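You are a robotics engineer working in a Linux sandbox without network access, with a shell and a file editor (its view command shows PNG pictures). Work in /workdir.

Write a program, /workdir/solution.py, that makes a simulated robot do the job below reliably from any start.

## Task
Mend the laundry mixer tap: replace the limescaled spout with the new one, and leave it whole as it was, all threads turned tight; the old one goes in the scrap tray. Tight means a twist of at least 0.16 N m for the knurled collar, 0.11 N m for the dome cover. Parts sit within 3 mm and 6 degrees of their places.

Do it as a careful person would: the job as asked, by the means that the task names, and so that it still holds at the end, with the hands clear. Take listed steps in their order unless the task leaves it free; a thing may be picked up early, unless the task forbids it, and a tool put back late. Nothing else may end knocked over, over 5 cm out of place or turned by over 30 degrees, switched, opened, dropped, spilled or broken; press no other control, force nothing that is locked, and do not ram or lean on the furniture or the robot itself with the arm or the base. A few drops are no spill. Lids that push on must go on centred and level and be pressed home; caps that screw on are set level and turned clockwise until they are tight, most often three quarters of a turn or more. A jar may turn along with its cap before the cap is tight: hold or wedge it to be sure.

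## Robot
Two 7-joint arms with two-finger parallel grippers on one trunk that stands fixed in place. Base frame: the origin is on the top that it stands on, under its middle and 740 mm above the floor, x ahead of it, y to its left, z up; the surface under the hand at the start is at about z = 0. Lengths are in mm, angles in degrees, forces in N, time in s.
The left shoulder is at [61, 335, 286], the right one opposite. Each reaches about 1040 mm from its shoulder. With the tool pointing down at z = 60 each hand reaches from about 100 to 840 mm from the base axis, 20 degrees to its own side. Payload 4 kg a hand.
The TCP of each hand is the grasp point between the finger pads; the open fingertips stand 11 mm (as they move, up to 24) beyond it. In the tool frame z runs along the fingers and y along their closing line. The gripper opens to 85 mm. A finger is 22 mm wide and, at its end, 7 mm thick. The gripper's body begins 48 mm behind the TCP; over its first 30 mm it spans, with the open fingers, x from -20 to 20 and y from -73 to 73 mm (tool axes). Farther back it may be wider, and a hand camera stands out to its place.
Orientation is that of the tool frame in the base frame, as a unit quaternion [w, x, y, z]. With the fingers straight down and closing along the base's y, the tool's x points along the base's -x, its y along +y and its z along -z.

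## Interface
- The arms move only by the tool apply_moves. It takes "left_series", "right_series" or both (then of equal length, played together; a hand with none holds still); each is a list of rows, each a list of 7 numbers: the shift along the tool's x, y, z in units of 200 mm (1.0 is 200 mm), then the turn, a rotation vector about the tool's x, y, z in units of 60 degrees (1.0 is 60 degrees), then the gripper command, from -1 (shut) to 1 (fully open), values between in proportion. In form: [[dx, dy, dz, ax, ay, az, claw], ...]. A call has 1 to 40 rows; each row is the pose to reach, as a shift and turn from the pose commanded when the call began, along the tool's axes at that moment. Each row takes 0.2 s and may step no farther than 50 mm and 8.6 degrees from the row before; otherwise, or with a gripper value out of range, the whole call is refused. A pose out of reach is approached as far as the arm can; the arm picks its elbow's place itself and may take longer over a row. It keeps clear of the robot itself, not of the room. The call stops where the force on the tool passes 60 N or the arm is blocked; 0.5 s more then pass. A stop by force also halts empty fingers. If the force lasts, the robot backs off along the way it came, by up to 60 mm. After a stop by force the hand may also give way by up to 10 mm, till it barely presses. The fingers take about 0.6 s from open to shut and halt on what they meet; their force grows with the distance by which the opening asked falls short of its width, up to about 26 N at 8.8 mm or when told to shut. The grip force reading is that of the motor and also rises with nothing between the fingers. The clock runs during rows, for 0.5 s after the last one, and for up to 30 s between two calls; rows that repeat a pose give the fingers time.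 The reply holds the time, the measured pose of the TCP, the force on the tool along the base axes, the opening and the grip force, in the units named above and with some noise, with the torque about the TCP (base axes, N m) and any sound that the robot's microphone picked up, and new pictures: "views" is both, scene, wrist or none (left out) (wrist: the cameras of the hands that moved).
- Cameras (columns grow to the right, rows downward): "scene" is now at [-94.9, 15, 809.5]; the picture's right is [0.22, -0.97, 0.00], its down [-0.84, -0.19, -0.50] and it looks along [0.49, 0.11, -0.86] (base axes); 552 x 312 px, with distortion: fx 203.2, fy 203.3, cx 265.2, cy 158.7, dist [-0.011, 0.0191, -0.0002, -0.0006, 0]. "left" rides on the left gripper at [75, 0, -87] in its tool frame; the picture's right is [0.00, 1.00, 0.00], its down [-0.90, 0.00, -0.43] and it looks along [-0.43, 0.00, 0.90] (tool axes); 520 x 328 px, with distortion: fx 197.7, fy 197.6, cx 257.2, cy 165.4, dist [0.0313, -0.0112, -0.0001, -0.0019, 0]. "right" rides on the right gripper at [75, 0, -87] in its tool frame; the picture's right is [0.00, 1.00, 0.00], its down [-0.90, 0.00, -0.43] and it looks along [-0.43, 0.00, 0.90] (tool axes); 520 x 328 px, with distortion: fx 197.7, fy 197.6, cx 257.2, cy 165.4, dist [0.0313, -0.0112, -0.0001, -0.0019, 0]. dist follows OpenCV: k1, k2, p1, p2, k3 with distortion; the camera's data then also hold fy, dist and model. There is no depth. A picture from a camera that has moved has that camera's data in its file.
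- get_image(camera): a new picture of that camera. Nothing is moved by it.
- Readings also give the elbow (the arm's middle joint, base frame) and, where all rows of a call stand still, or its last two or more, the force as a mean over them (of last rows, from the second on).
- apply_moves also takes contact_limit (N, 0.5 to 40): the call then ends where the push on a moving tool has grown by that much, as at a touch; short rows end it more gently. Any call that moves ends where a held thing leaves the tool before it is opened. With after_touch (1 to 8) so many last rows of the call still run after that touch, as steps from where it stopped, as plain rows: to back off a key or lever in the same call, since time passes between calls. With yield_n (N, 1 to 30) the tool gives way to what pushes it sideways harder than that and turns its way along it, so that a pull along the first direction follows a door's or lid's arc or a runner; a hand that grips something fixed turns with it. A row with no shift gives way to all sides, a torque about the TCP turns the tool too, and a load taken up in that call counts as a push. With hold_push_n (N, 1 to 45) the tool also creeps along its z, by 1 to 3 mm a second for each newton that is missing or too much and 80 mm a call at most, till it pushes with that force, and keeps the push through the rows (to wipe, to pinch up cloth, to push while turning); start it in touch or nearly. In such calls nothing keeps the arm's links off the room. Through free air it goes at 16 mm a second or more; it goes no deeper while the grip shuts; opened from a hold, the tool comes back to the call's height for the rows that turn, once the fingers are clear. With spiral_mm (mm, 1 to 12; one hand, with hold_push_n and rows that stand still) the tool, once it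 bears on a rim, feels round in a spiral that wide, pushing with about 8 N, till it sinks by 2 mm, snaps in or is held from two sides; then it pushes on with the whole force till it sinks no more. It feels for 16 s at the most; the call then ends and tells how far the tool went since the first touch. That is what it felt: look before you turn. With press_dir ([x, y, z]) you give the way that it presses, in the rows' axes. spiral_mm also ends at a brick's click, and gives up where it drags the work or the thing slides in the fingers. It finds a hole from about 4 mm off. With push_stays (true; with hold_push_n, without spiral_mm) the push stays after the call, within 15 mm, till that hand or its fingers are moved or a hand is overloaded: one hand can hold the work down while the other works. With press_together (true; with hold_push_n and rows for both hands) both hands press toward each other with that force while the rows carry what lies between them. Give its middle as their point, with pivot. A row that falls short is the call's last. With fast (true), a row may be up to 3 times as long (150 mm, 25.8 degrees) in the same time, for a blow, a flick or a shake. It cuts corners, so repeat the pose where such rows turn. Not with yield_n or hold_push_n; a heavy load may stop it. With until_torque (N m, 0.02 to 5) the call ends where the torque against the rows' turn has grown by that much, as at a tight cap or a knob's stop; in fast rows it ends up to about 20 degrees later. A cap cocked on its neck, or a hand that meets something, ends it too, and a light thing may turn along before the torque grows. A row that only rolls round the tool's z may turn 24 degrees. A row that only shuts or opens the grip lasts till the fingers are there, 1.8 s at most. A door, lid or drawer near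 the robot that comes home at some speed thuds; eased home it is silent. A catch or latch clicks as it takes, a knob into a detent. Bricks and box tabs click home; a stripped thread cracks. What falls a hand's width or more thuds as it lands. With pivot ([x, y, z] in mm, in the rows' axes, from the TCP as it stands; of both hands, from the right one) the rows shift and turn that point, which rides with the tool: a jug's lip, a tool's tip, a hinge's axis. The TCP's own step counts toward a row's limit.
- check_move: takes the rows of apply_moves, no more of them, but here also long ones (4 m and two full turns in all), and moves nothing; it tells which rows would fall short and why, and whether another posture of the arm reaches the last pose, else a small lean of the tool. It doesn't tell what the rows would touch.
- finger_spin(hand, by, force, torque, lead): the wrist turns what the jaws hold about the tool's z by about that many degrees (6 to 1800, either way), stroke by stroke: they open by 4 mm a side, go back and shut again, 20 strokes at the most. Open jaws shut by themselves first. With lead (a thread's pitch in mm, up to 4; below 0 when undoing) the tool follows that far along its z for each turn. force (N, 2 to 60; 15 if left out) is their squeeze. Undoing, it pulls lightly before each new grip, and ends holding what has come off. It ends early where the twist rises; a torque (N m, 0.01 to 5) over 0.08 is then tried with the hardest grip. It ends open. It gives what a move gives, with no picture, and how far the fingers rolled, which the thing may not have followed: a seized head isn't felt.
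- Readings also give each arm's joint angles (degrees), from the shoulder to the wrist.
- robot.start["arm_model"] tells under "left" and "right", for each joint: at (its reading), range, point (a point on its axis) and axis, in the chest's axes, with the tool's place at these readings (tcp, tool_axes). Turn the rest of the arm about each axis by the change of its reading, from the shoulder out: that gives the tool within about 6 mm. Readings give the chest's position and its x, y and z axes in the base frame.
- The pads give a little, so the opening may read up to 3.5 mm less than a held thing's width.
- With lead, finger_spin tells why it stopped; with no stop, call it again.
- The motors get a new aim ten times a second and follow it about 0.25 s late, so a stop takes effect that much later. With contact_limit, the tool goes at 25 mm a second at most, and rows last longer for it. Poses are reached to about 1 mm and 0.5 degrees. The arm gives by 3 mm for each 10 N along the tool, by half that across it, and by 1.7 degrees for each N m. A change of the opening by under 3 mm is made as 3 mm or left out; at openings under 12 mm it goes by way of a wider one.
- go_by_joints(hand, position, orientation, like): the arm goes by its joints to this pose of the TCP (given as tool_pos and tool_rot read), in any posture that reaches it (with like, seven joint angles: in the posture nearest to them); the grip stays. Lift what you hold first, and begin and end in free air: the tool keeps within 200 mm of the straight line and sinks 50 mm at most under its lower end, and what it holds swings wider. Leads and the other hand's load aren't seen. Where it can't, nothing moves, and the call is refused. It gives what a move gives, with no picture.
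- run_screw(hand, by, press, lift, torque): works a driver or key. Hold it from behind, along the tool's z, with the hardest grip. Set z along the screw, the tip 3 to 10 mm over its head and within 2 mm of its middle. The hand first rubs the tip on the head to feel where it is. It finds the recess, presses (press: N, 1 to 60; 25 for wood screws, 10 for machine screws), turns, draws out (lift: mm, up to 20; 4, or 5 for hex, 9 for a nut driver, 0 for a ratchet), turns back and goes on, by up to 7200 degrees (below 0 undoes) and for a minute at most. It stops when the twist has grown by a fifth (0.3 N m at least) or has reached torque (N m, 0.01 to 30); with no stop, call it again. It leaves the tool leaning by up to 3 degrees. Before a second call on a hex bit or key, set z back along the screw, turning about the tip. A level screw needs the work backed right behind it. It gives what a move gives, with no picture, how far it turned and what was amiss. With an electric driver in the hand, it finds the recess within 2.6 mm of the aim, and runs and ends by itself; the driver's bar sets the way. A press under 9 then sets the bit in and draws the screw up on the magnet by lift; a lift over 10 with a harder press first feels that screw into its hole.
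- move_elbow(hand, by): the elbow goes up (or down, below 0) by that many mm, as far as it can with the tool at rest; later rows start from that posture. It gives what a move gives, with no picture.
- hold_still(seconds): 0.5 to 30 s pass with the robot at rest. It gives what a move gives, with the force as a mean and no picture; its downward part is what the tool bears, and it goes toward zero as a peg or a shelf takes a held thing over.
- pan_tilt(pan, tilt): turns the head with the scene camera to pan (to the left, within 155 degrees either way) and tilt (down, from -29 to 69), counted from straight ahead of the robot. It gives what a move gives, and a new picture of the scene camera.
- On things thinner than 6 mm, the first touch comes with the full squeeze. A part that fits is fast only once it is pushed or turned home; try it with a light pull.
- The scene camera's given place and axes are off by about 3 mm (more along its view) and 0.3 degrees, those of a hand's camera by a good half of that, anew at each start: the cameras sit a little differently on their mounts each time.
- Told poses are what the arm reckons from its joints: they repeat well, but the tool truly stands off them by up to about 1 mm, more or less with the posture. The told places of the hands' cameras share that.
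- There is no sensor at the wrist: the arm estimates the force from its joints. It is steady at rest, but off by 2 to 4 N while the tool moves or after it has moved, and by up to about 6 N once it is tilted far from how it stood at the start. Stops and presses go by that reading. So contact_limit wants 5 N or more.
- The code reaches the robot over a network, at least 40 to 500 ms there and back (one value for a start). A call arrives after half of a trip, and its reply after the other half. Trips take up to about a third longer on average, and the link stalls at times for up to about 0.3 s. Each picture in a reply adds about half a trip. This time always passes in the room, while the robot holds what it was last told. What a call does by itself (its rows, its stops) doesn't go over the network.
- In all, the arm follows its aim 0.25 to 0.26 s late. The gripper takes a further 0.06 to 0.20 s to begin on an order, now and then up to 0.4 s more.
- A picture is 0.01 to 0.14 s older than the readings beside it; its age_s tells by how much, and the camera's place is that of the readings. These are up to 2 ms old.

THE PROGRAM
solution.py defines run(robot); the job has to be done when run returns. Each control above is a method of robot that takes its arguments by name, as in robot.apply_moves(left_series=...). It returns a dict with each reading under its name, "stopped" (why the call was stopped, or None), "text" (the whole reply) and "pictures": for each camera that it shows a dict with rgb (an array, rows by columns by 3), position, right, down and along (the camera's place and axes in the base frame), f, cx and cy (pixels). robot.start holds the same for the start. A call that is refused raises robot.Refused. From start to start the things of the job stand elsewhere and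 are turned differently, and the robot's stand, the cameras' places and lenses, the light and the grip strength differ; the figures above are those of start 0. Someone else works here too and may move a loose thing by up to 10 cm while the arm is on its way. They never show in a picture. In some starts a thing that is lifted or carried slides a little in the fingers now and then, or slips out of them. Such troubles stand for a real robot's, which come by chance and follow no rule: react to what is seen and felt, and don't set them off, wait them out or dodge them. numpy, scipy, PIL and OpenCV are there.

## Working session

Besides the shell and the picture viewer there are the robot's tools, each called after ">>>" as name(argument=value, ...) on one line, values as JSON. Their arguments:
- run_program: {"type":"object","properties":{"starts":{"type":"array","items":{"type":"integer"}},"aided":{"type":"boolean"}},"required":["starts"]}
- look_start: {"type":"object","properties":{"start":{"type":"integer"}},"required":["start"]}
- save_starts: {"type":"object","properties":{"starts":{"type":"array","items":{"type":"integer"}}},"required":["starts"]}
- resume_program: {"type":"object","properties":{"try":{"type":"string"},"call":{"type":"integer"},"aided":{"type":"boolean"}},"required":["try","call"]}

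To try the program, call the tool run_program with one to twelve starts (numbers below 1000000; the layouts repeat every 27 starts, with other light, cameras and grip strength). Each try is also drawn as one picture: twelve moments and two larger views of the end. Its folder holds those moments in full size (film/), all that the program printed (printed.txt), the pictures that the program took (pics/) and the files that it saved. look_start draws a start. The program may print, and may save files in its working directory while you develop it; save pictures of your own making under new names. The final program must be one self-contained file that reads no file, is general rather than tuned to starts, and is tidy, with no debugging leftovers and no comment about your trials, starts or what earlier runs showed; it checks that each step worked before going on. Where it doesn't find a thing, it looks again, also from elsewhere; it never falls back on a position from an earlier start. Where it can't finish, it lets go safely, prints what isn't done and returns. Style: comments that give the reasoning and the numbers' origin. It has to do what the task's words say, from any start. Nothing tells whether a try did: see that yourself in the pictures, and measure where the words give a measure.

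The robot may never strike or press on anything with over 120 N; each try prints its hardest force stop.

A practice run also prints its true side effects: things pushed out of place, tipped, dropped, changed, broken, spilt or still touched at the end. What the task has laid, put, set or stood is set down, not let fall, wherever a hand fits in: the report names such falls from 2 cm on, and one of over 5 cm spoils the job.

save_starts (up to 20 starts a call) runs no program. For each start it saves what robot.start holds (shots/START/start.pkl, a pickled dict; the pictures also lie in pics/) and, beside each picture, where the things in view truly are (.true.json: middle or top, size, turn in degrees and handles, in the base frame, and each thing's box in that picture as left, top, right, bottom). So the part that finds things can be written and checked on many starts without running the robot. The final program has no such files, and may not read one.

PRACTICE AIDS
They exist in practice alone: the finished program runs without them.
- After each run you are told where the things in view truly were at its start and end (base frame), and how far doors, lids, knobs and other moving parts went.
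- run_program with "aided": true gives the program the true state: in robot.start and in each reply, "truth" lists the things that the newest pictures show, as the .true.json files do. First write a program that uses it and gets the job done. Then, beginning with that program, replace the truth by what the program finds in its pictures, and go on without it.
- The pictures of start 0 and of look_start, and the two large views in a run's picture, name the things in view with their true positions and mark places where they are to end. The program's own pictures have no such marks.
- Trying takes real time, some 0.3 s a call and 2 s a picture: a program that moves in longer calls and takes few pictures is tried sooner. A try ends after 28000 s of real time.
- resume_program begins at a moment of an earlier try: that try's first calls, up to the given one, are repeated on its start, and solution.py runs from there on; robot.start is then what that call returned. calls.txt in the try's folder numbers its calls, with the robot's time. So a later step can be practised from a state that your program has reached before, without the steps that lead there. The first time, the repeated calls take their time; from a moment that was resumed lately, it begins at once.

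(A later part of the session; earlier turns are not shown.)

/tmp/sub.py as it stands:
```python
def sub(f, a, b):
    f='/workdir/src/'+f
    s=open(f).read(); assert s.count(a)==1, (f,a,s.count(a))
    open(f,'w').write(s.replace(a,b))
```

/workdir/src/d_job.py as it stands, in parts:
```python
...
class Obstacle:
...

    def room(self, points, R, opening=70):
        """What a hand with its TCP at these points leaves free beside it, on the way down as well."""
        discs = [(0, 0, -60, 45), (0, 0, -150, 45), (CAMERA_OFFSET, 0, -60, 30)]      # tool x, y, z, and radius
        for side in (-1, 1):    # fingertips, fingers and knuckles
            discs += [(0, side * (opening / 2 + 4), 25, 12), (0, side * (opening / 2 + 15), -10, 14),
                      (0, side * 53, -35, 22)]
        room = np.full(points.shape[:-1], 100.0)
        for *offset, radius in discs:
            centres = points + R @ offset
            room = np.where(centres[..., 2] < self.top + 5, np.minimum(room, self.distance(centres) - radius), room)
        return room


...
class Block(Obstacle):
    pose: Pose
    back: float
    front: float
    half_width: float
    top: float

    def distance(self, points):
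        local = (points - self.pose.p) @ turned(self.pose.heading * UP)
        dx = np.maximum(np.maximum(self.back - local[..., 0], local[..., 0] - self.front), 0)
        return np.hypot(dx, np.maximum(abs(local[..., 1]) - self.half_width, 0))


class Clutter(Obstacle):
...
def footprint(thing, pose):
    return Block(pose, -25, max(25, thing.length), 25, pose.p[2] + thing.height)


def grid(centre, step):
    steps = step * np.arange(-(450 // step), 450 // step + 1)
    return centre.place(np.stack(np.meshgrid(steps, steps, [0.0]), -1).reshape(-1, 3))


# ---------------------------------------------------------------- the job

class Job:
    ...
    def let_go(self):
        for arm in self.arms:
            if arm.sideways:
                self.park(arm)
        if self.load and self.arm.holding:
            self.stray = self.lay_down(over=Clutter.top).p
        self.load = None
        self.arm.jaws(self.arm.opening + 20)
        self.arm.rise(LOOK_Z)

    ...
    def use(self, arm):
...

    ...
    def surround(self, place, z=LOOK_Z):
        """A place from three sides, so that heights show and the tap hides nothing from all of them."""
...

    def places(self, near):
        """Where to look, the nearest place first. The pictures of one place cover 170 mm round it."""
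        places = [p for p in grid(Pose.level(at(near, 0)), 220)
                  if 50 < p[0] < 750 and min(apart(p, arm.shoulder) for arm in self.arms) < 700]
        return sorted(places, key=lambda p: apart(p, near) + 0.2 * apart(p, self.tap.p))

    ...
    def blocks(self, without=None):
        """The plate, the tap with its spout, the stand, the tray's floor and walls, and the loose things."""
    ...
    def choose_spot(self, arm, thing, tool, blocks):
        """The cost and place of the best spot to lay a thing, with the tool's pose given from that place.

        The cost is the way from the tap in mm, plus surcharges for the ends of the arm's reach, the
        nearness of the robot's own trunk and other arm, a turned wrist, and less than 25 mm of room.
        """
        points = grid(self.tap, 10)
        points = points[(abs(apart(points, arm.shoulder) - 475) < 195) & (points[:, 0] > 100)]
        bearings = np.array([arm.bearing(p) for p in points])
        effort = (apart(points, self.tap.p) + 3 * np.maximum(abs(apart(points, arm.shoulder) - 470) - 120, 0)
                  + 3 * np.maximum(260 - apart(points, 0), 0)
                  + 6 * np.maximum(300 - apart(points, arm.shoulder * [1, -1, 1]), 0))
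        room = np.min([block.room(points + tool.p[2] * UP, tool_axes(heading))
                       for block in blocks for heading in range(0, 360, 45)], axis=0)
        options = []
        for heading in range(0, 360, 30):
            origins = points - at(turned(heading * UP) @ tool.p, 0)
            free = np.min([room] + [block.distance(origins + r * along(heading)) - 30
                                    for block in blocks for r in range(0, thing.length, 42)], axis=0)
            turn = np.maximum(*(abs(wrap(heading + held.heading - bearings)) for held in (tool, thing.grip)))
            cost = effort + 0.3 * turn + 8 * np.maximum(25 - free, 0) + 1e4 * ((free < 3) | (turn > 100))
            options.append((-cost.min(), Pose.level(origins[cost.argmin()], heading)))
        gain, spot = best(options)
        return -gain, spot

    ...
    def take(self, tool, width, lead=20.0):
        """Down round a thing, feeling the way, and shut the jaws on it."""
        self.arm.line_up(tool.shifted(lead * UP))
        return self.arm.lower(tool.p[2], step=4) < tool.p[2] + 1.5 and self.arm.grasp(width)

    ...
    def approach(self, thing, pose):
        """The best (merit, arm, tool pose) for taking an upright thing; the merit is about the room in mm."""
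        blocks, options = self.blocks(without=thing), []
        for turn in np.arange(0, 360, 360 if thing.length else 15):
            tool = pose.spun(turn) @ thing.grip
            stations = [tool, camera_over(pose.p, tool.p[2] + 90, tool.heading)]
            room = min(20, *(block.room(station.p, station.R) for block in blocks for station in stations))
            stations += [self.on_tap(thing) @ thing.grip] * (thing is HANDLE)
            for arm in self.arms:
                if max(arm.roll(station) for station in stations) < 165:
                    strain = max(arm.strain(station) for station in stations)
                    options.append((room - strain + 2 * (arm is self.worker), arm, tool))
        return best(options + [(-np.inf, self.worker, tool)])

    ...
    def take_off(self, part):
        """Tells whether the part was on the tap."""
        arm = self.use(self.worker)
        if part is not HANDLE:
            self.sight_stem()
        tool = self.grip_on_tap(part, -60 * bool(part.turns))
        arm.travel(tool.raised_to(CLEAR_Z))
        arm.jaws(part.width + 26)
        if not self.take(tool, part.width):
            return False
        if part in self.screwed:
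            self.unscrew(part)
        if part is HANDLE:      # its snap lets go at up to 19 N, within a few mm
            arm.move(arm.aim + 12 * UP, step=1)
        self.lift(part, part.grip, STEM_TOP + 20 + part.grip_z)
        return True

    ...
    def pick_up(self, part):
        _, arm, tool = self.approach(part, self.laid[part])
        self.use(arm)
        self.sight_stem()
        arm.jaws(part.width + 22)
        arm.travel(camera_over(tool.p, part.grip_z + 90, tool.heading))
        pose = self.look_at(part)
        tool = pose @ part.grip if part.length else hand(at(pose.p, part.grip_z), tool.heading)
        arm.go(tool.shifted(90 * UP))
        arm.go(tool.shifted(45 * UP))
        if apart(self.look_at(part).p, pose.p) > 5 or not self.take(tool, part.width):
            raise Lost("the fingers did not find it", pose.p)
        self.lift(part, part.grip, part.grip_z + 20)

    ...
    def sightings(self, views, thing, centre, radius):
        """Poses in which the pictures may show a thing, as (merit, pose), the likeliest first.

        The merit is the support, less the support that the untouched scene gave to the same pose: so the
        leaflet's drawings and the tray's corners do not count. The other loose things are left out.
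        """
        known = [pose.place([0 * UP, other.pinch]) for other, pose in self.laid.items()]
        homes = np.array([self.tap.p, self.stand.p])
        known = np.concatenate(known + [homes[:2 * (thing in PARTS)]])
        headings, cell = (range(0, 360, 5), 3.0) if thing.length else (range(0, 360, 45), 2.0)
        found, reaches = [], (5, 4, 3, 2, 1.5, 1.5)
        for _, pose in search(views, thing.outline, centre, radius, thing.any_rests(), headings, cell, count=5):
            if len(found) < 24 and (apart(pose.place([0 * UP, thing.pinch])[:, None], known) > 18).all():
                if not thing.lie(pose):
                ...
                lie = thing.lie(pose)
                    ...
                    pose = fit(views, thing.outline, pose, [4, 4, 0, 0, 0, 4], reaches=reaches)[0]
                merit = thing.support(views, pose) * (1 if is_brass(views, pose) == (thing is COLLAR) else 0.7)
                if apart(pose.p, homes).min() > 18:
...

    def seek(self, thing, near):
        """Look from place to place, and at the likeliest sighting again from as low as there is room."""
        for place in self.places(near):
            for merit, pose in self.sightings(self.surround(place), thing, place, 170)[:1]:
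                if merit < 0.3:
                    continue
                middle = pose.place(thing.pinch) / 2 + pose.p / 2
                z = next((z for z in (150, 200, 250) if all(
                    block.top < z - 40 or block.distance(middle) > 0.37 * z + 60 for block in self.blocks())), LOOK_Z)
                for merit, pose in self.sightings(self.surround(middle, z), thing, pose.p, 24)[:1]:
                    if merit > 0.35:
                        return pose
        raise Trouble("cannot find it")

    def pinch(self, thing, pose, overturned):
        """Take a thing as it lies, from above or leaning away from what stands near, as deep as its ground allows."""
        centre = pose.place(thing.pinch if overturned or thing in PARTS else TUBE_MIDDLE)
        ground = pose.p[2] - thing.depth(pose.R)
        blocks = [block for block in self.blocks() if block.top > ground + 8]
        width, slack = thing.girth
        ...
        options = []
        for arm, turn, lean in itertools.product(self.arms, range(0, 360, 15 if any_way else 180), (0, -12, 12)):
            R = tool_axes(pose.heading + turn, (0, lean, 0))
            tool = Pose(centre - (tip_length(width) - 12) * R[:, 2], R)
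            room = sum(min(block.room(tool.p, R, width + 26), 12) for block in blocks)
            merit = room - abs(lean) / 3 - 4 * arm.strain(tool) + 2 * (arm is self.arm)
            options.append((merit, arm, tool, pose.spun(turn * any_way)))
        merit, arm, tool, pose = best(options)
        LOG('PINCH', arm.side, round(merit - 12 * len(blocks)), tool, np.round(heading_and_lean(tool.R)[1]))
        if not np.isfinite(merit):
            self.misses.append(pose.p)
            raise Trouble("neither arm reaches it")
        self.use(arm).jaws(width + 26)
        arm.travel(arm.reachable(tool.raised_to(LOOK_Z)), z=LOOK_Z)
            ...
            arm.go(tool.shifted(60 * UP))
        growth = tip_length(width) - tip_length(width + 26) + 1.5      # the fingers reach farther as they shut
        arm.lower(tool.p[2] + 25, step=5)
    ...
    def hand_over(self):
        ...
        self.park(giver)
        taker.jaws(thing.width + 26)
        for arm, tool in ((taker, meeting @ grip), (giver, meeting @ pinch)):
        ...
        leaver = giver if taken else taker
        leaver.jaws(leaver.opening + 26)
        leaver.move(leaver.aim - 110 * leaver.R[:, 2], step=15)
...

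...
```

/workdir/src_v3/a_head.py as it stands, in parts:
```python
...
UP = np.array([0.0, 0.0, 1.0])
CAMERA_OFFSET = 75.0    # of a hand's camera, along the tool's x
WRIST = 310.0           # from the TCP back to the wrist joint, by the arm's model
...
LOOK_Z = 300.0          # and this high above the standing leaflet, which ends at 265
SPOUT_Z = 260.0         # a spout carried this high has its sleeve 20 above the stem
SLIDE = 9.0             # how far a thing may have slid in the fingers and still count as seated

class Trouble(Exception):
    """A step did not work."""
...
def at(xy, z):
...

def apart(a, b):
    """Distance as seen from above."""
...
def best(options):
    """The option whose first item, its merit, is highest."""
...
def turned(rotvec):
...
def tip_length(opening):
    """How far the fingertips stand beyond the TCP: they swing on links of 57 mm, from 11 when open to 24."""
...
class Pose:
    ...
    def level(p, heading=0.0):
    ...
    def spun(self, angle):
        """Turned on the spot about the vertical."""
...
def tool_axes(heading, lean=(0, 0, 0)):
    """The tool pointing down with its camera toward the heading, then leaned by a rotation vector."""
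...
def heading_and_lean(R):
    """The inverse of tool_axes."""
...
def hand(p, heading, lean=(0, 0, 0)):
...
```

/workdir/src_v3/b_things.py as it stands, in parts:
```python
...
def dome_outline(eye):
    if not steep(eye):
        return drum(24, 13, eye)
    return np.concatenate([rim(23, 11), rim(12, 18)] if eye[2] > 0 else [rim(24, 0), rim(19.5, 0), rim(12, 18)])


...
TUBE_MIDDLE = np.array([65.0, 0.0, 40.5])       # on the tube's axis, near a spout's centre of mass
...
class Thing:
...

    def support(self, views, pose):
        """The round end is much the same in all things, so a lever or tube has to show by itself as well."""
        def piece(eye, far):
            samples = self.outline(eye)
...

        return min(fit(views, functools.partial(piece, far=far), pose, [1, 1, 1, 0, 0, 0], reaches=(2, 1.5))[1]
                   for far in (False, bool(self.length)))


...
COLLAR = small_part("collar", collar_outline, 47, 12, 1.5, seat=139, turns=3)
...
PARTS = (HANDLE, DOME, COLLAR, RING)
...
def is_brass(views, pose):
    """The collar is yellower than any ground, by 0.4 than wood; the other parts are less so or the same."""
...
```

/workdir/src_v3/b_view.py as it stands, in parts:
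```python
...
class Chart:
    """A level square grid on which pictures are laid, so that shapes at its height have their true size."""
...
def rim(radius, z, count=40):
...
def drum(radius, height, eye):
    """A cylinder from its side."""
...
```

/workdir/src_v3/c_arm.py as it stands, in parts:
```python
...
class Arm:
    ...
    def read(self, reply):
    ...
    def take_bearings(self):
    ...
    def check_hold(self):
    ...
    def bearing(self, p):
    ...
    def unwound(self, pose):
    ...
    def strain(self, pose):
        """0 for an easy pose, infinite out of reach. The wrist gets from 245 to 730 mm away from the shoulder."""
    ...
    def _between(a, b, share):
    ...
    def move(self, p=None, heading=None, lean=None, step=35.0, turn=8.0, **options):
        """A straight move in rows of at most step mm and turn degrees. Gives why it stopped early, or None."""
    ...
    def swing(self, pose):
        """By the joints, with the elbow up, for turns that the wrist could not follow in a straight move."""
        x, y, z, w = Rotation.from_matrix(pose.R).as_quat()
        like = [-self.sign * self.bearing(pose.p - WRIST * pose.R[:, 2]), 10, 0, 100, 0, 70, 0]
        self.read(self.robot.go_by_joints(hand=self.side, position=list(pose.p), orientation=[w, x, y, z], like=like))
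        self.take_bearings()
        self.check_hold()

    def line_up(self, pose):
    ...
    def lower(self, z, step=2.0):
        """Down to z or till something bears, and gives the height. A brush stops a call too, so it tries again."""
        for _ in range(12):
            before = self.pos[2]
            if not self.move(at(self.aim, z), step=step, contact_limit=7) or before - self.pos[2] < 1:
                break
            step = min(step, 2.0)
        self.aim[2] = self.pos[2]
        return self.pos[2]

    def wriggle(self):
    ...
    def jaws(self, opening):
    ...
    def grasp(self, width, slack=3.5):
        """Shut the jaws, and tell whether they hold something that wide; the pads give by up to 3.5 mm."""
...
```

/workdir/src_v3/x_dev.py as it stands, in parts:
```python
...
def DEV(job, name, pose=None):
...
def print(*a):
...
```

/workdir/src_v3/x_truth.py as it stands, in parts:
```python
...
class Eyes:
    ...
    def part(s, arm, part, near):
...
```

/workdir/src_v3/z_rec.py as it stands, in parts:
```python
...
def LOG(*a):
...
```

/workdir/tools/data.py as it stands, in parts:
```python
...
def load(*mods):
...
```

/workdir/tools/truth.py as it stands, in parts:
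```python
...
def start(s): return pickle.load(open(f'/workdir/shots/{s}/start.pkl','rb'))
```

```bash
cd /workdir && cat > tools/fk.py <<'E'
import pickle, numpy as np
from scipy.spatial.transform import Rotation as Ro
S=pickle.load(open('/workdir/runs/030_start9/start.pkl','rb'))
M=S['arm_model']; C=np.array([0,0.2,285.8])
def fk(side,q):
    m=M[side]; J=m['joints']; R=np.eye(3); t=np.zeros(3); pts=[]
    for j,a in zip(J,q):
        p=R@np.array(j['point'])+t; ax=R@np.array(j['axis']); pts.append(p+C)
        D=Ro.from_rotvec(ax*(a-j['at']),degrees=True).as_matrix()
        R=D@R; t=D@(t-p)+p
    return R@np.array(m['tcp'])+t+C, R@np.array(m['tool_axes']).T, pts
if __name__=='__main__':
    print(M['right'])
    for side,a,b in (('right',(-27,25,-38,120,-85,70,-27),(-26,-7,-1,92,0,95,2)),('left',(-42,16,-32,114,-74,92,-40),(-28,-7,-2,92,0,95,2))):
        for s in np.linspace(0,1,9):
            p,R,_=fk(side,np.array(a)*(1-s)+np.array(b)*s); print(np.round(p),np.round(R[:,2],2))
E
python tools/fk.py; grep -h -B2 "no way there" runs/030_start[0356]/log.txt | grep -v "^PRINT\|^--" | cut -c1-170
```

```text
{'at': [28.76, 0.09, 0.36, 75.92, 0.0, 103.99, 151.61], 'range': [[-175.0, 175.0], [-126.0, 126.0], [-175.0, 175.0], [2.0, 145.0], [-175.0, 175.0], [-117.0, 117.0], [-175.0, 175.0]], 'point': [[60.0, -330.0, -128.3], [62.6, -334.7, 0.0], [65.9, -340.1, 210.4], [63.2, -334.4, 420.8], [238.1, -232.6, 471.2], [328.4, -183.5, 496.8], [328.3, -183.4, 329.3]], 'axis': [[0.0, 0.0, 1.0], [-0.4811, 0.8766, 0.0], [-0.0014, -0.0008, -1.0], [-0.4756, 0.8797, 0.0], [-0.8536, -0.4615, -0.2418], [-0.4756, 0.8797, 0.0], [-0.0001, 0.0, 1.0]], 'slides': [False, False, False, False, False, False, False], 'tcp': [328.4, -183.4, 187.3], 'tool_axes': [[-1.0, -0.0002, -0.0001], [-0.0002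, 1.0, 0.0], [0.0001, 0.0, -1.0]]}
#387 t885 r call<jaws<hand_over<recover p 299.8 -440.2 420.6 h -23.7 tl -0.1 0.0 F -0.3 0.7 0.4 Mz 0.06 w 47.2 g 0 J -24 -7 1 92 0 95 1
#388 t890 r swing<hand_over<recover<insist p 401.8 -115.1 434.2 h -33.7 tl 0.2 57.1 F -0.4 0.5 -0.7 Mz -0.53 w 47.2 g 0 J -40 22 -32 117 -72 86 -39
TROUBLE new spout Refused('it found no way there; nothing moved')
#453 t1071 r call<jaws<hand_over<recover p 299.7 -439.7 420.3 h -24.0 tl 0.2 -0.0 F 0.7 1.2 0.6 Mz 0.04 w 47.2 g 0 J 29 -12 42 93 8 95 -11
#454 t1076 r swing<hand_over<recover<insist p 400.5 -114.6 434.2 h -41.5 tl 0.5 57.1 F 0.6 1.3 -2.3 Mz -0.31 w 47.2 g 0 J -41 22 -33 117 -72 85 -40
TROUBLE new spout Refused('it found no way there; nothing moved')
#320 t684 r call<move<hand_over<recover p 395.5 -114.3 480.4 h -23.4 tl 0.6 57.2 F -0.5 3.0 2.8 Mz -0.05 w 47.2 g 0 J -46 18 -38 114 -73 88 -44
#321 t688 r swing<park<hand_over<recover p 300.2 -440.1 419.5 h -23.8 tl -0.1 -0.1 F -0.2 0.4 1.9 Mz 0.08 w 46.8 g 0 J -24 -7 1 92 0 95 1
TROUBLE old spout Refused('it found no way there; nothing moved')
TROUBLE old spout Refused('it found no way there; nothing moved')
TROUBLE old spout Refused('it found no way there; nothing moved')
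TROUBLE old spout Refused('it found no way there; nothing moved')
TROUBLE old spout Refused('it found no way there; nothing moved')
TROUBLE old spout Refused('it found no way there; nothing moved')
TROUBLE old spout Refused('it found no way there; nothing moved')
#721 t1426 r call<move<hand_over<recover p 397.4 -120.1 484.7 h -26.5 tl 0.5 57.2 F -0.5 0.4 3.3 Mz -0.05 w 44.3 g 0 J -49 18 -40 113 -72 88 -47
#722 t1430 r swing<park<hand_over<recover p 300.1 -440.0 420.2 h -23.7 tl 0.1 -0.0 F 0.2 -0.7 0.3 Mz 0.10 w 44.3 g 0 J -27 -7 -2 92 -0 95 2
TROUBLE handle Refused('it found no way there; nothing moved')
TROUBLE handle Refused('it found no way there; nothing moved')
TROUBLE handle Refused('it found no way there; nothing moved')
TROUBLE handle Refused('it found no way there; nothing moved')
TROUBLE handle Refused('it found no way there; nothing moved')
#123 t296 l call<jaws<hand_over<recover p 300.4 440.0 419.9 h 23.7 tl -0.1 -0.1 F 1.6 0.2 2.2 Mz 0.15 w 74.4 g 0 J -4 -8 18 92 2 95 -2
#124 t300 l swing<hand_over<recover<insist p 400.7 126.5 450.3 h 26.4 tl -0.3 -57.3 F -1.9 -2.5 1.8 Mz 0.13 w 74.4 g 0 J -42 23 -32 116 -73 90 -44
TROUBLE dome cover Refused('it found no way there; nothing moved')
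TROUBLE dome cover Refused('it found no way there; nothing moved')
#171 t435 r call<move<hand_over<recover p 399.7 -127.0 449.3 h 0.0 tl 0.0 57.3 F -1.3 -2.2 3.2 Mz -0.14 w 73.6 g 0 J -63 38 -69 116 -62 67 37
#172 t440 r swing<park<hand_over<recover p 299.8 -440.2 420.2 h -23.5 tl 0.0 0.2 F 1.0 -2.0 0.8 Mz 0.00 w 73.6 g 0 J -24 -7 0 92 -0 95 2
TROUBLE dome cover Refused('it found no way there; nothing moved')
TROUBLE dome cover Refused('it found no way there; nothing moved')
TROUBLE dome cover Refused('it found no way there; nothing moved')
#558 t1454 r call<move<hand_over<recover p 396.7 -115.1 482.1 h -36.3 tl 0.6 57.2 F -1.7 -1.4 2.2 Mz -0.30 w 46.8 g 0 J -66 30 -71 113 -64 71 -55
#559 t1460 r swing<park<hand_over<recover p 300.1 -440.1 419.6 h -23.7 tl 0.2 0.1 F 0.0 0.8 0.6 Mz 0.01 w 46.8 g 0 J -25 -7 -0 92 -0 94 1
TROUBLE new spout Refused('it found no way there; nothing moved')
TROUBLE new spout Refused('it found no way there; nothing moved')Traceback (most recent call last):
  File "/workdir/tools/fk.py", line 16, in <module>
    p,R,_=fk(side,np.array(a)*(1-s)+np.array(b)*s); print(np.round(p),np.round(R[:,2],2))
          ~~^^^^^^^^^^^^^^^^^^^^^^^^^^^^^^^^^^^^^^
  File "/workdir/tools/fk.py", line 6, in fk
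    m=M[side]; J=m['joints']; R=np.eye(3); t=np.zeros(3); pts=[]
                 ~^^^^^^^^^^
KeyError: 'joints'
```

```bash
cd /workdir && cat > tools/fk.py <<'E'
import pickle, numpy as np
from scipy.spatial.transform import Rotation as Ro
S=pickle.load(open('/workdir/runs/030_start9/start.pkl','rb'))
M=S['arm_model']; C=np.array([0,0.2,285.8])
def fk(side,q):
    m=M[side]; R=np.eye(3); t=np.zeros(3); pts=[]
    for p0,ax0,a0,a in zip(m['point'],m['axis'],m['at'],q):
        p=R@np.array(p0)+t; ax=R@np.array(ax0); pts.append(p+C)
        D=Ro.from_rotvec(ax*(a-a0),degrees=True).as_matrix()
        R=D@R; t=D@(t-p)+p
    return R@np.array(m['tcp'])+t+C, R@np.array(m['tool_axes']).T, pts
if __name__=='__main__':
    for side,a,b in (('right',(-27,25,-38,120,-85,70,-27),(-26,-7,-1,92,0,95,2)),('left',(-42,16,-32,114,-74,92,-40),(-28,-7,-2,92,0,95,2)),('right',(-63,38,-69,116,-62,67,37),(-26,-7,-1,92,0,95,2))):
        print(side)
        for s in np.linspace(0,1,9):
            p,R,pts=fk(side,np.array(a)*(1-s)+np.array(b)*s); print(np.round(p),np.round(R[:,2],2),np.round(pts[3]))
E
python tools/fk.py
```

```text
right
[406.  -9. 419.] [ 0.01  1.   -0.06] [ 212. -415.  669.]
[393. -31. 405.] [-0.05  0.98 -0.2 ] [ 189. -402.  680.]
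[383. -64. 388.] [-0.09  0.93 -0.36] [ 164. -389.  689.]
[ 376. -108.  372.] [-0.1   0.84 -0.52] [ 140. -376.  696.]
[ 371. -162.  361.] [-0.09  0.72 -0.68] [ 114. -363.  702.]
[ 364. -225.  358.] [-0.07  0.57 -0.82] [  89. -350.  705.]
[ 352. -296.  367.] [-0.03  0.39 -0.92] [  63. -337.  707.]
[ 331. -368.  389.] [-0.01  0.19 -0.98] [  37. -325.  706.]
[ 298. -439.  421.] [-0. -0. -1.] [  11. -312.  703.]
left
[389. 115. 486.] [-0.01 -1.   -0.05] [140. 410. 691.]
[373. 128. 455.] [-0.06 -0.97 -0.24] [127. 395. 696.]
[360. 152. 426.] [-0.09 -0.91 -0.42] [113. 380. 700.]
[350. 185. 403.] [-0.1  -0.81 -0.58] [ 98. 366. 703.]
[343. 227. 387.] [-0.09 -0.68 -0.73] [ 82. 353. 705.]
[335. 276. 380.] [-0.07 -0.53 -0.85] [ 66. 341. 706.]
[326. 330. 383.] [-0.05 -0.36 -0.93] [ 48. 330. 706.]
[314. 387. 397.] [-0.02 -0.18 -0.98] [ 30. 320. 705.]
[296. 443. 421.] [-0.  0. -1.] [ 12. 311. 703.]
right
[ 396. -122.  451.] [-0.01  1.   -0.01] [ 167. -561.  621.]
[ 392. -129.  404.] [-0.06  0.98 -0.21] [ 168. -522.  644.]
[ 387. -150.  364.] [-0.1   0.91 -0.4 ] [ 163. -484.  664.]
[ 382. -184.  337.] [-0.12  0.8  -0.58] [ 151. -446.  680.]
[ 376. -229.  325.] [-0.12  0.66 -0.74] [ 133. -411.  692.]
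[ 368. -280.  329.] [-0.11  0.5  -0.86] [ 109. -379.  701.]
[ 354. -334.  348.] [-0.07  0.33 -0.94] [  81. -351.  706.]
[ 331. -388.  381.] [-0.04  0.15 -0.99] [  48. -329.  706.]
[ 298. -439.  421.] [-0. -0. -1.] [  11. -312.  703.]
```

```bash
cd /workdir && cat > /tmp/e2.py <<'E'
exec(open('/tmp/sub.py').read())
# --- lower / take
sub('c_arm.py','''        for _ in range(12):
            before = self.pos[2]
            if not self.move(at(self.aim, z), step=step, contact_limit=7) or before - self.pos[2] < 1:
                break
            step = min(step, 2.0)
        self.aim[2] = self.pos[2]
        return self.pos[2]
''','''        for _ in range(12):
            before = self.pos[2]
            self.move(at(self.aim, z), step=step, contact_limit=7)
            self.aim[2], step = self.pos[2], min(step, 2.0)
            if self.pos[2] < z + 1 or before - self.pos[2] < 1:
                break
        return self.pos[2]
''')
sub('d_job.py','< tool.p[2] + 1.5 and self.arm.grasp(width)','< tool.p[2] + 2.5 and self.arm.grasp(width)')
# --- swing in halves
sub('c_arm.py','''        """By the joints, with the elbow up, for turns that the wrist could not follow in a straight move."""
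        x, y, z, w = Rotation.from_matrix(pose.R).as_quat()
        like = [-self.sign * self.bearing(pose.p - WRIST * pose.R[:, 2]), 10, 0, 100, 0, 70, 0]
        self.read(self.robot.go_by_joints(hand=self.side, position=list(pose.p), orientation=[w, x, y, z], like=like))
        self.take_bearings()
        self.check_hold()
''','''        """Turn the tool far by the joints, which keeps the elbow up. In one go it would sag more than is allowed."""
        for tool in hand(*self._between((self.aim, self.heading, self.lean), self.unwound(pose), 0.5)), pose:
            x, y, z, w = Rotation.from_matrix(tool.R).as_quat()
            like = [-self.sign * self.bearing(tool.p - WRIST * tool.R[:, 2]), 10, 0, 100, 0, 70, 0]
            self.read(self.robot.go_by_joints(hand=self.side, position=list(tool.p), orientation=[w, x, y, z], like=like))
            self.take_bearings()
            self.check_hold()
''')
# --- dome's depth
sub('b_things.py','''        return drum(24, 13, eye)
''','''        return np.concatenate([drum(24, 13, eye), rim(12, 18, 12)])
''')
# --- room
sub('d_job.py','''    def room(self, points, R, opening=70):
        """What a hand with its TCP at these points leaves free beside it, on the way down as well."""
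        discs = [(0, 0, -60, 45), (0, 0, -150, 45), (CAMERA_OFFSET, 0, -60, 30)]      # tool x, y, z, and radius
        for side in (-1, 1):    # fingertips, fingers and knuckles
            discs += [(0, side * (opening / 2 + 4), 25, 12), (0, side * (opening / 2 + 15), -10, 14),
                      (0, side * 53, -35, 22)]
''','''    def room(self, points, R, width=48):
        """What a hand leaves free beside it as it comes down to these points and shuts on something that wide."""
        discs = [(0, 0, -60, 45), (0, 0, -150, 45), (CAMERA_OFFSET, 0, -60, 30)]      # tool x, y, z, and radius
        for side in (-1, 1):    # fingertips, shut and open; then fingers and knuckles
            discs += [(x, side * (opening / 2 + 4), 25, 7) for x in (-5, 5) for opening in (width, width + PLAY)]
            discs += [(0, side * ((width + PLAY) / 2 + 15), -10, 14), (0, side * 53, -35, 22)]
''')
sub('d_job.py','''    top: float

    def distance(self, points):
        local = (points - self.pose.p) @ turned(self.pose.heading * UP)
        dx = np.maximum(np.maximum(self.back - local[..., 0], local[..., 0] - self.front), 0)
        return np.hypot(dx, np.maximum(abs(local[..., 1]) - self.half_width, 0))
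''','''    top: float
    rounding: float = 0     # a margin all round

    def distance(self, points):
        local = (points - self.pose.p) @ turned(self.pose.heading * UP)
        dx = np.maximum(np.maximum(self.back - local[..., 0], local[..., 0] - self.front), 0)
        return np.hypot(dx, np.maximum(abs(local[..., 1]) - self.half_width, 0)) - self.rounding
''')
sub('d_job.py','''    return Block(pose, -25, max(25, thing.length), 25, pose.p[2] + thing.height)''','''    return Block(pose, 0, max(0, thing.length - 20), 0, pose.p[2] + thing.height, rounding=25)''')
sub('a_head.py','''SLIDE = 9.0 ''','''PLAY = 22.0             # by how much the jaws stand wider than what they come down round
SLIDE = 9.0 ''')
sub('d_job.py','arm.jaws(part.width + 26)','arm.jaws(part.width + PLAY)')
sub('d_job.py','arm.jaws(part.width + 22)','arm.jaws(part.width + PLAY)')
sub('d_job.py','taker.jaws(thing.width + 26)','taker.jaws(thing.width + PLAY)')
sub('d_job.py','leaver.jaws(leaver.opening + 26)','leaver.jaws(leaver.opening + PLAY)')
sub('d_job.py','self.arm.jaws(self.arm.opening + 20)','self.arm.jaws(self.arm.opening + PLAY)')
sub('d_job.py','block.room(station.p, station.R) for block','block.room(station.p, station.R, thing.width) for block')
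# --- places
sub('d_job.py','''        """Where to look, the nearest place first. The pictures of one place cover 170 mm round it."""
        places = [p for p in grid(Pose.level(at(near, 0)), 220)
                  if 50 < p[0] < 750 and min(apart(p, arm.shoulder) for arm in self.arms) < 700]
''','''        """Where to look on the table, the nearest place first. The pictures of one place cover 170 mm round it."""
        low, high = np.array([120, -560, 0]), np.array([700, 560, 0])
        places = np.unique(np.clip(grid(Pose.level(near), 220), low, high), axis=0)
''')
# --- sightings
sub('d_job.py','''        known = [pose.place([0 * UP, other.pinch]) for other, pose in self.laid.items()]
''','''        known = [pose.place(np.outer(np.linspace(0, 1.4, 8), other.pinch)) for other, pose in self.laid.items()]
''')
sub('d_job.py','''                merit = thing.support(views, pose) * (1 if''','''                merit = thing.support(views, pose, apart(pose.p, self.tap.p) < 12) * (1 if''')
sub('b_things.py','''    def support(self, views, pose):
        """The round end is much the same in all things, so a lever or tube has to show by itself as well."""
''','''    def support(self, views, pose, end_hidden=False):
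        """The round end is much the same in all things, so a lever or tube has to show by itself as well."""
''')
sub('b_things.py','for far in (False, bool(self.length)))','for far in {end_hidden, bool(self.length)})')
sub('d_job.py','''        """Look from place to place, and at the likeliest sighting again from as low as there is room."""
        for place in self.places(near):
            for merit, pose in self.sightings(self.surround(place), thing, place, 170)[:1]:
                if merit < 0.3:
                    continue
                middle = pose.place(thing.pinch) / 2 + pose.p / 2
                z = next((z for z in (150, 200, 250) if all(
                    block.top < z - 40 or block.distance(middle) > 0.37 * z + 60 for block in self.blocks())), LOOK_Z)
                for merit, pose in self.sightings(self.surround(middle, z), thing, pose.p, 24)[:1]:
                    if merit > 0.35:
                        return pose
        raise Trouble("cannot find it")
''','''        """Look from place to place, and at each likely sighting again from as low as there is room.

        From close by, a thing in full view has a merit of over 0.5. One that is half hidden has no
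        more than a chance likeness may have, so it is only believed if nothing better shows anywhere.
        """
        examined, doubtful = [], [(0.35, None)]
        for place in self.places(near):
            for merit, pose in self.sightings(self.surround(place), thing, place, 170)[:3]:
                middle = pose.place(thing.pinch) / 2 + pose.p / 2
                if merit < 0.33 or any(apart(middle, other) < 35 for other in examined):
                    continue
                examined.append(middle)
                z = next((z for z in (150, 200, 250) if all(
                    block.top < z - 40 or block.distance(middle) > 0.37 * z + 60 for block in self.blocks())), LOOK_Z)
                for merit, pose in self.sightings(self.surround(middle, z), thing, pose.p, 50)[:1]:
                    if merit > 0.5:
                        return pose
                    doubtful.append((merit - apart(pose.p, near) / 4000, pose))
        _, pose = best(doubtful)
        if pose is None:
            raise Trouble("cannot find it")
        return pose
''')
# --- pinch
sub('d_job.py','''        centre = pose.place(thing.pinch if overturned or thing in PARTS else TUBE_MIDDLE)
        ground''','''        centre = pose.place(thing.pinch if overturned or thing in PARTS else TUBE_MIDDLE)
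        shifts = (0, 20) if thing.length else (0,)      # outward along the lever or tube
        ground''')
sub('d_job.py','''        for arm, turn, lean in itertools.product(self.arms, range(0, 360, 15 if any_way else 180), (0, -12, 12)):
            R = tool_axes(pose.heading + turn, (0, lean, 0))
            tool = Pose(centre - (tip_length(width) - 12) * R[:, 2], R)
            room = sum(min(block.room(tool.p, R, width + 26), 12) for block in blocks)
            merit = room - abs(lean) / 3 - 4 * arm.strain(tool) + 2 * (arm is self.arm)
            options.append((merit, arm, tool, pose.spun(turn * any_way)))
        merit, arm, tool, pose = best(options)
        LOG('PINCH', arm.side, round(merit - 12 * len(blocks)), tool, np.round(heading_and_lean(tool.R)[1]))
''','''        for turn, lean, shift in itertools.product(range(0, 360, 10 if any_way else 180), (0, -12, 12), shifts):
            R = tool_axes(pose.heading + turn, (0, lean, 0))
            tool = Pose(centre + shift * pose.R @ [0.97, 0, 0.25] - (tip_length(width) - 12) * R[:, 2], R)
            rooms = np.array([block.room(tool.p, R, width) for block in blocks])
            crowding = np.maximum(12 - rooms, 0).sum() + 4 * np.maximum(-rooms, 0).sum()
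            for arm in self.arms:
                cost = crowding + (abs(lean) + shift) / 3 + 4 * arm.strain(tool) - 2 * (arm is self.arm)
                options.append((-cost, arm, tool, pose.spun(turn * any_way)))
        merit, arm, tool, pose = best(options)
        LOG('PINCH', arm.side, np.round(merit), tool, np.round(heading_and_lean(tool.R)[1]))
''')
sub('d_job.py','self.use(arm).jaws(width + 26)','self.use(arm).jaws(width + slack + PLAY - 3.5)')
sub('d_job.py','growth = tip_length(width) - tip_length(width + 26) + 1.5','growth = tip_length(width) - tip_length(arm.opening) + 1.5')
E
python /tmp/e2.py && ./mk
```

```text
(no output)
```

```bash
cd /workdir && cat > /tmp/e3.py <<'E'
exec(open('/tmp/sub.py').read())
sub('d_job.py','''        """Where to look on the table, the nearest place first. The pictures of one place cover 170 mm round it."""
        low, high = np.array([120, -560, 0]), np.array([700, 560, 0])
        places = np.unique(np.clip(grid(Pose.level(near), 220), low, high), axis=0)
        return sorted(places, key=lambda p: apart(p, near) + 0.2 * apart(p, self.tap.p))
''','''        """Where to look: near the given place, then all over the table. Each look covers 170 mm round it."""
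        places = [at((x, y), 0) for x in (150, 400, 650) for y in range(-500, 501, 250)]
        return [np.clip(near, (120, -550, 0), (700, 550, 0))] + sorted(places, key=lambda p: apart(p, near))
''')
sub('d_job.py','''                merit = thing.support(views, pose, apart(pose.p, self.tap.p) < 12) * (1 if is_brass(views, pose) == (thing is COLLAR) else 0.7)
''','''                merit = thing.support(views, pose, end_hidden=thing not in PARTS and apart(pose.p, self.tap.p) < 12)
                merit *= 1 if is_brass(views, pose) == (thing is COLLAR) else 0.7
''')
sub('d_job.py','''def grid(centre, step):
    steps = step * np.arange(-(450 // step), 450 // step + 1)
    return centre.place(np.stack(np.meshgrid(steps, steps, [0.0]), -1).reshape(-1, 3))


''','')
sub('d_job.py','points = grid(self.tap, 10)','points = Chart(self.tap.p, 450, 10.0).points.reshape(-1, 3)')
E
python /tmp/e3.py && ./mk && cat > tools/final.sh <<'E'
#!/bin/bash
# the program without its development lines
cd /workdir; cat src/a_head.py src/b_view.py src/b_things.py src/c_arm.py src/d_job.py | grep -v '^ *LOG(\|^ *DEV(' > ${1:-solution.py}
python -c "import ast,sys;ast.parse(open('${1:-solution.py}').read())"; python -m pyflakes ${1:-solution.py} 2>/dev/null; awk 'length>120{print FILENAME": "FNR" too long"}' ${1:-solution.py}
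E
chmod +x tools/final.sh; tools/final.sh /tmp/final.py; wc /tmp/final.py
```

```text
chmod: cannot access 'tools/final.sh': No such file or directory
bash: tools/final.sh: No such file or directory
wc: /tmp/final.py: No such file or directory
```

```bash
cd /workdir && ./mk; echo rc $?; cat > tools/final.sh <<'E'
#!/bin/bash
# the program without its development lines
cd /workdir; cat src/a_head.py src/b_view.py src/b_things.py src/c_arm.py src/d_job.py | grep -v '^ *LOG(\|^ *DEV(' > ${1:-solution.py}
python -c "import ast,sys;ast.parse(open('${1:-solution.py}').read())"; awk 'length>120{print FILENAME": "FNR" too long"}' ${1:-solution.py}
E
chmod +x tools/final.sh; sed -i 's/; python -m pyflakes solution.py 2>\/dev\/null//' mk; ./mk; tools/final.sh /tmp/final.py; wc /tmp/final.py; grep -n "grid(" src/d_job.py
```

```text
rc 1
/tmp/final.py: 479 too long
/tmp/final.py: 758 too long
 1487  9012 71169 /tmp/final.py
```

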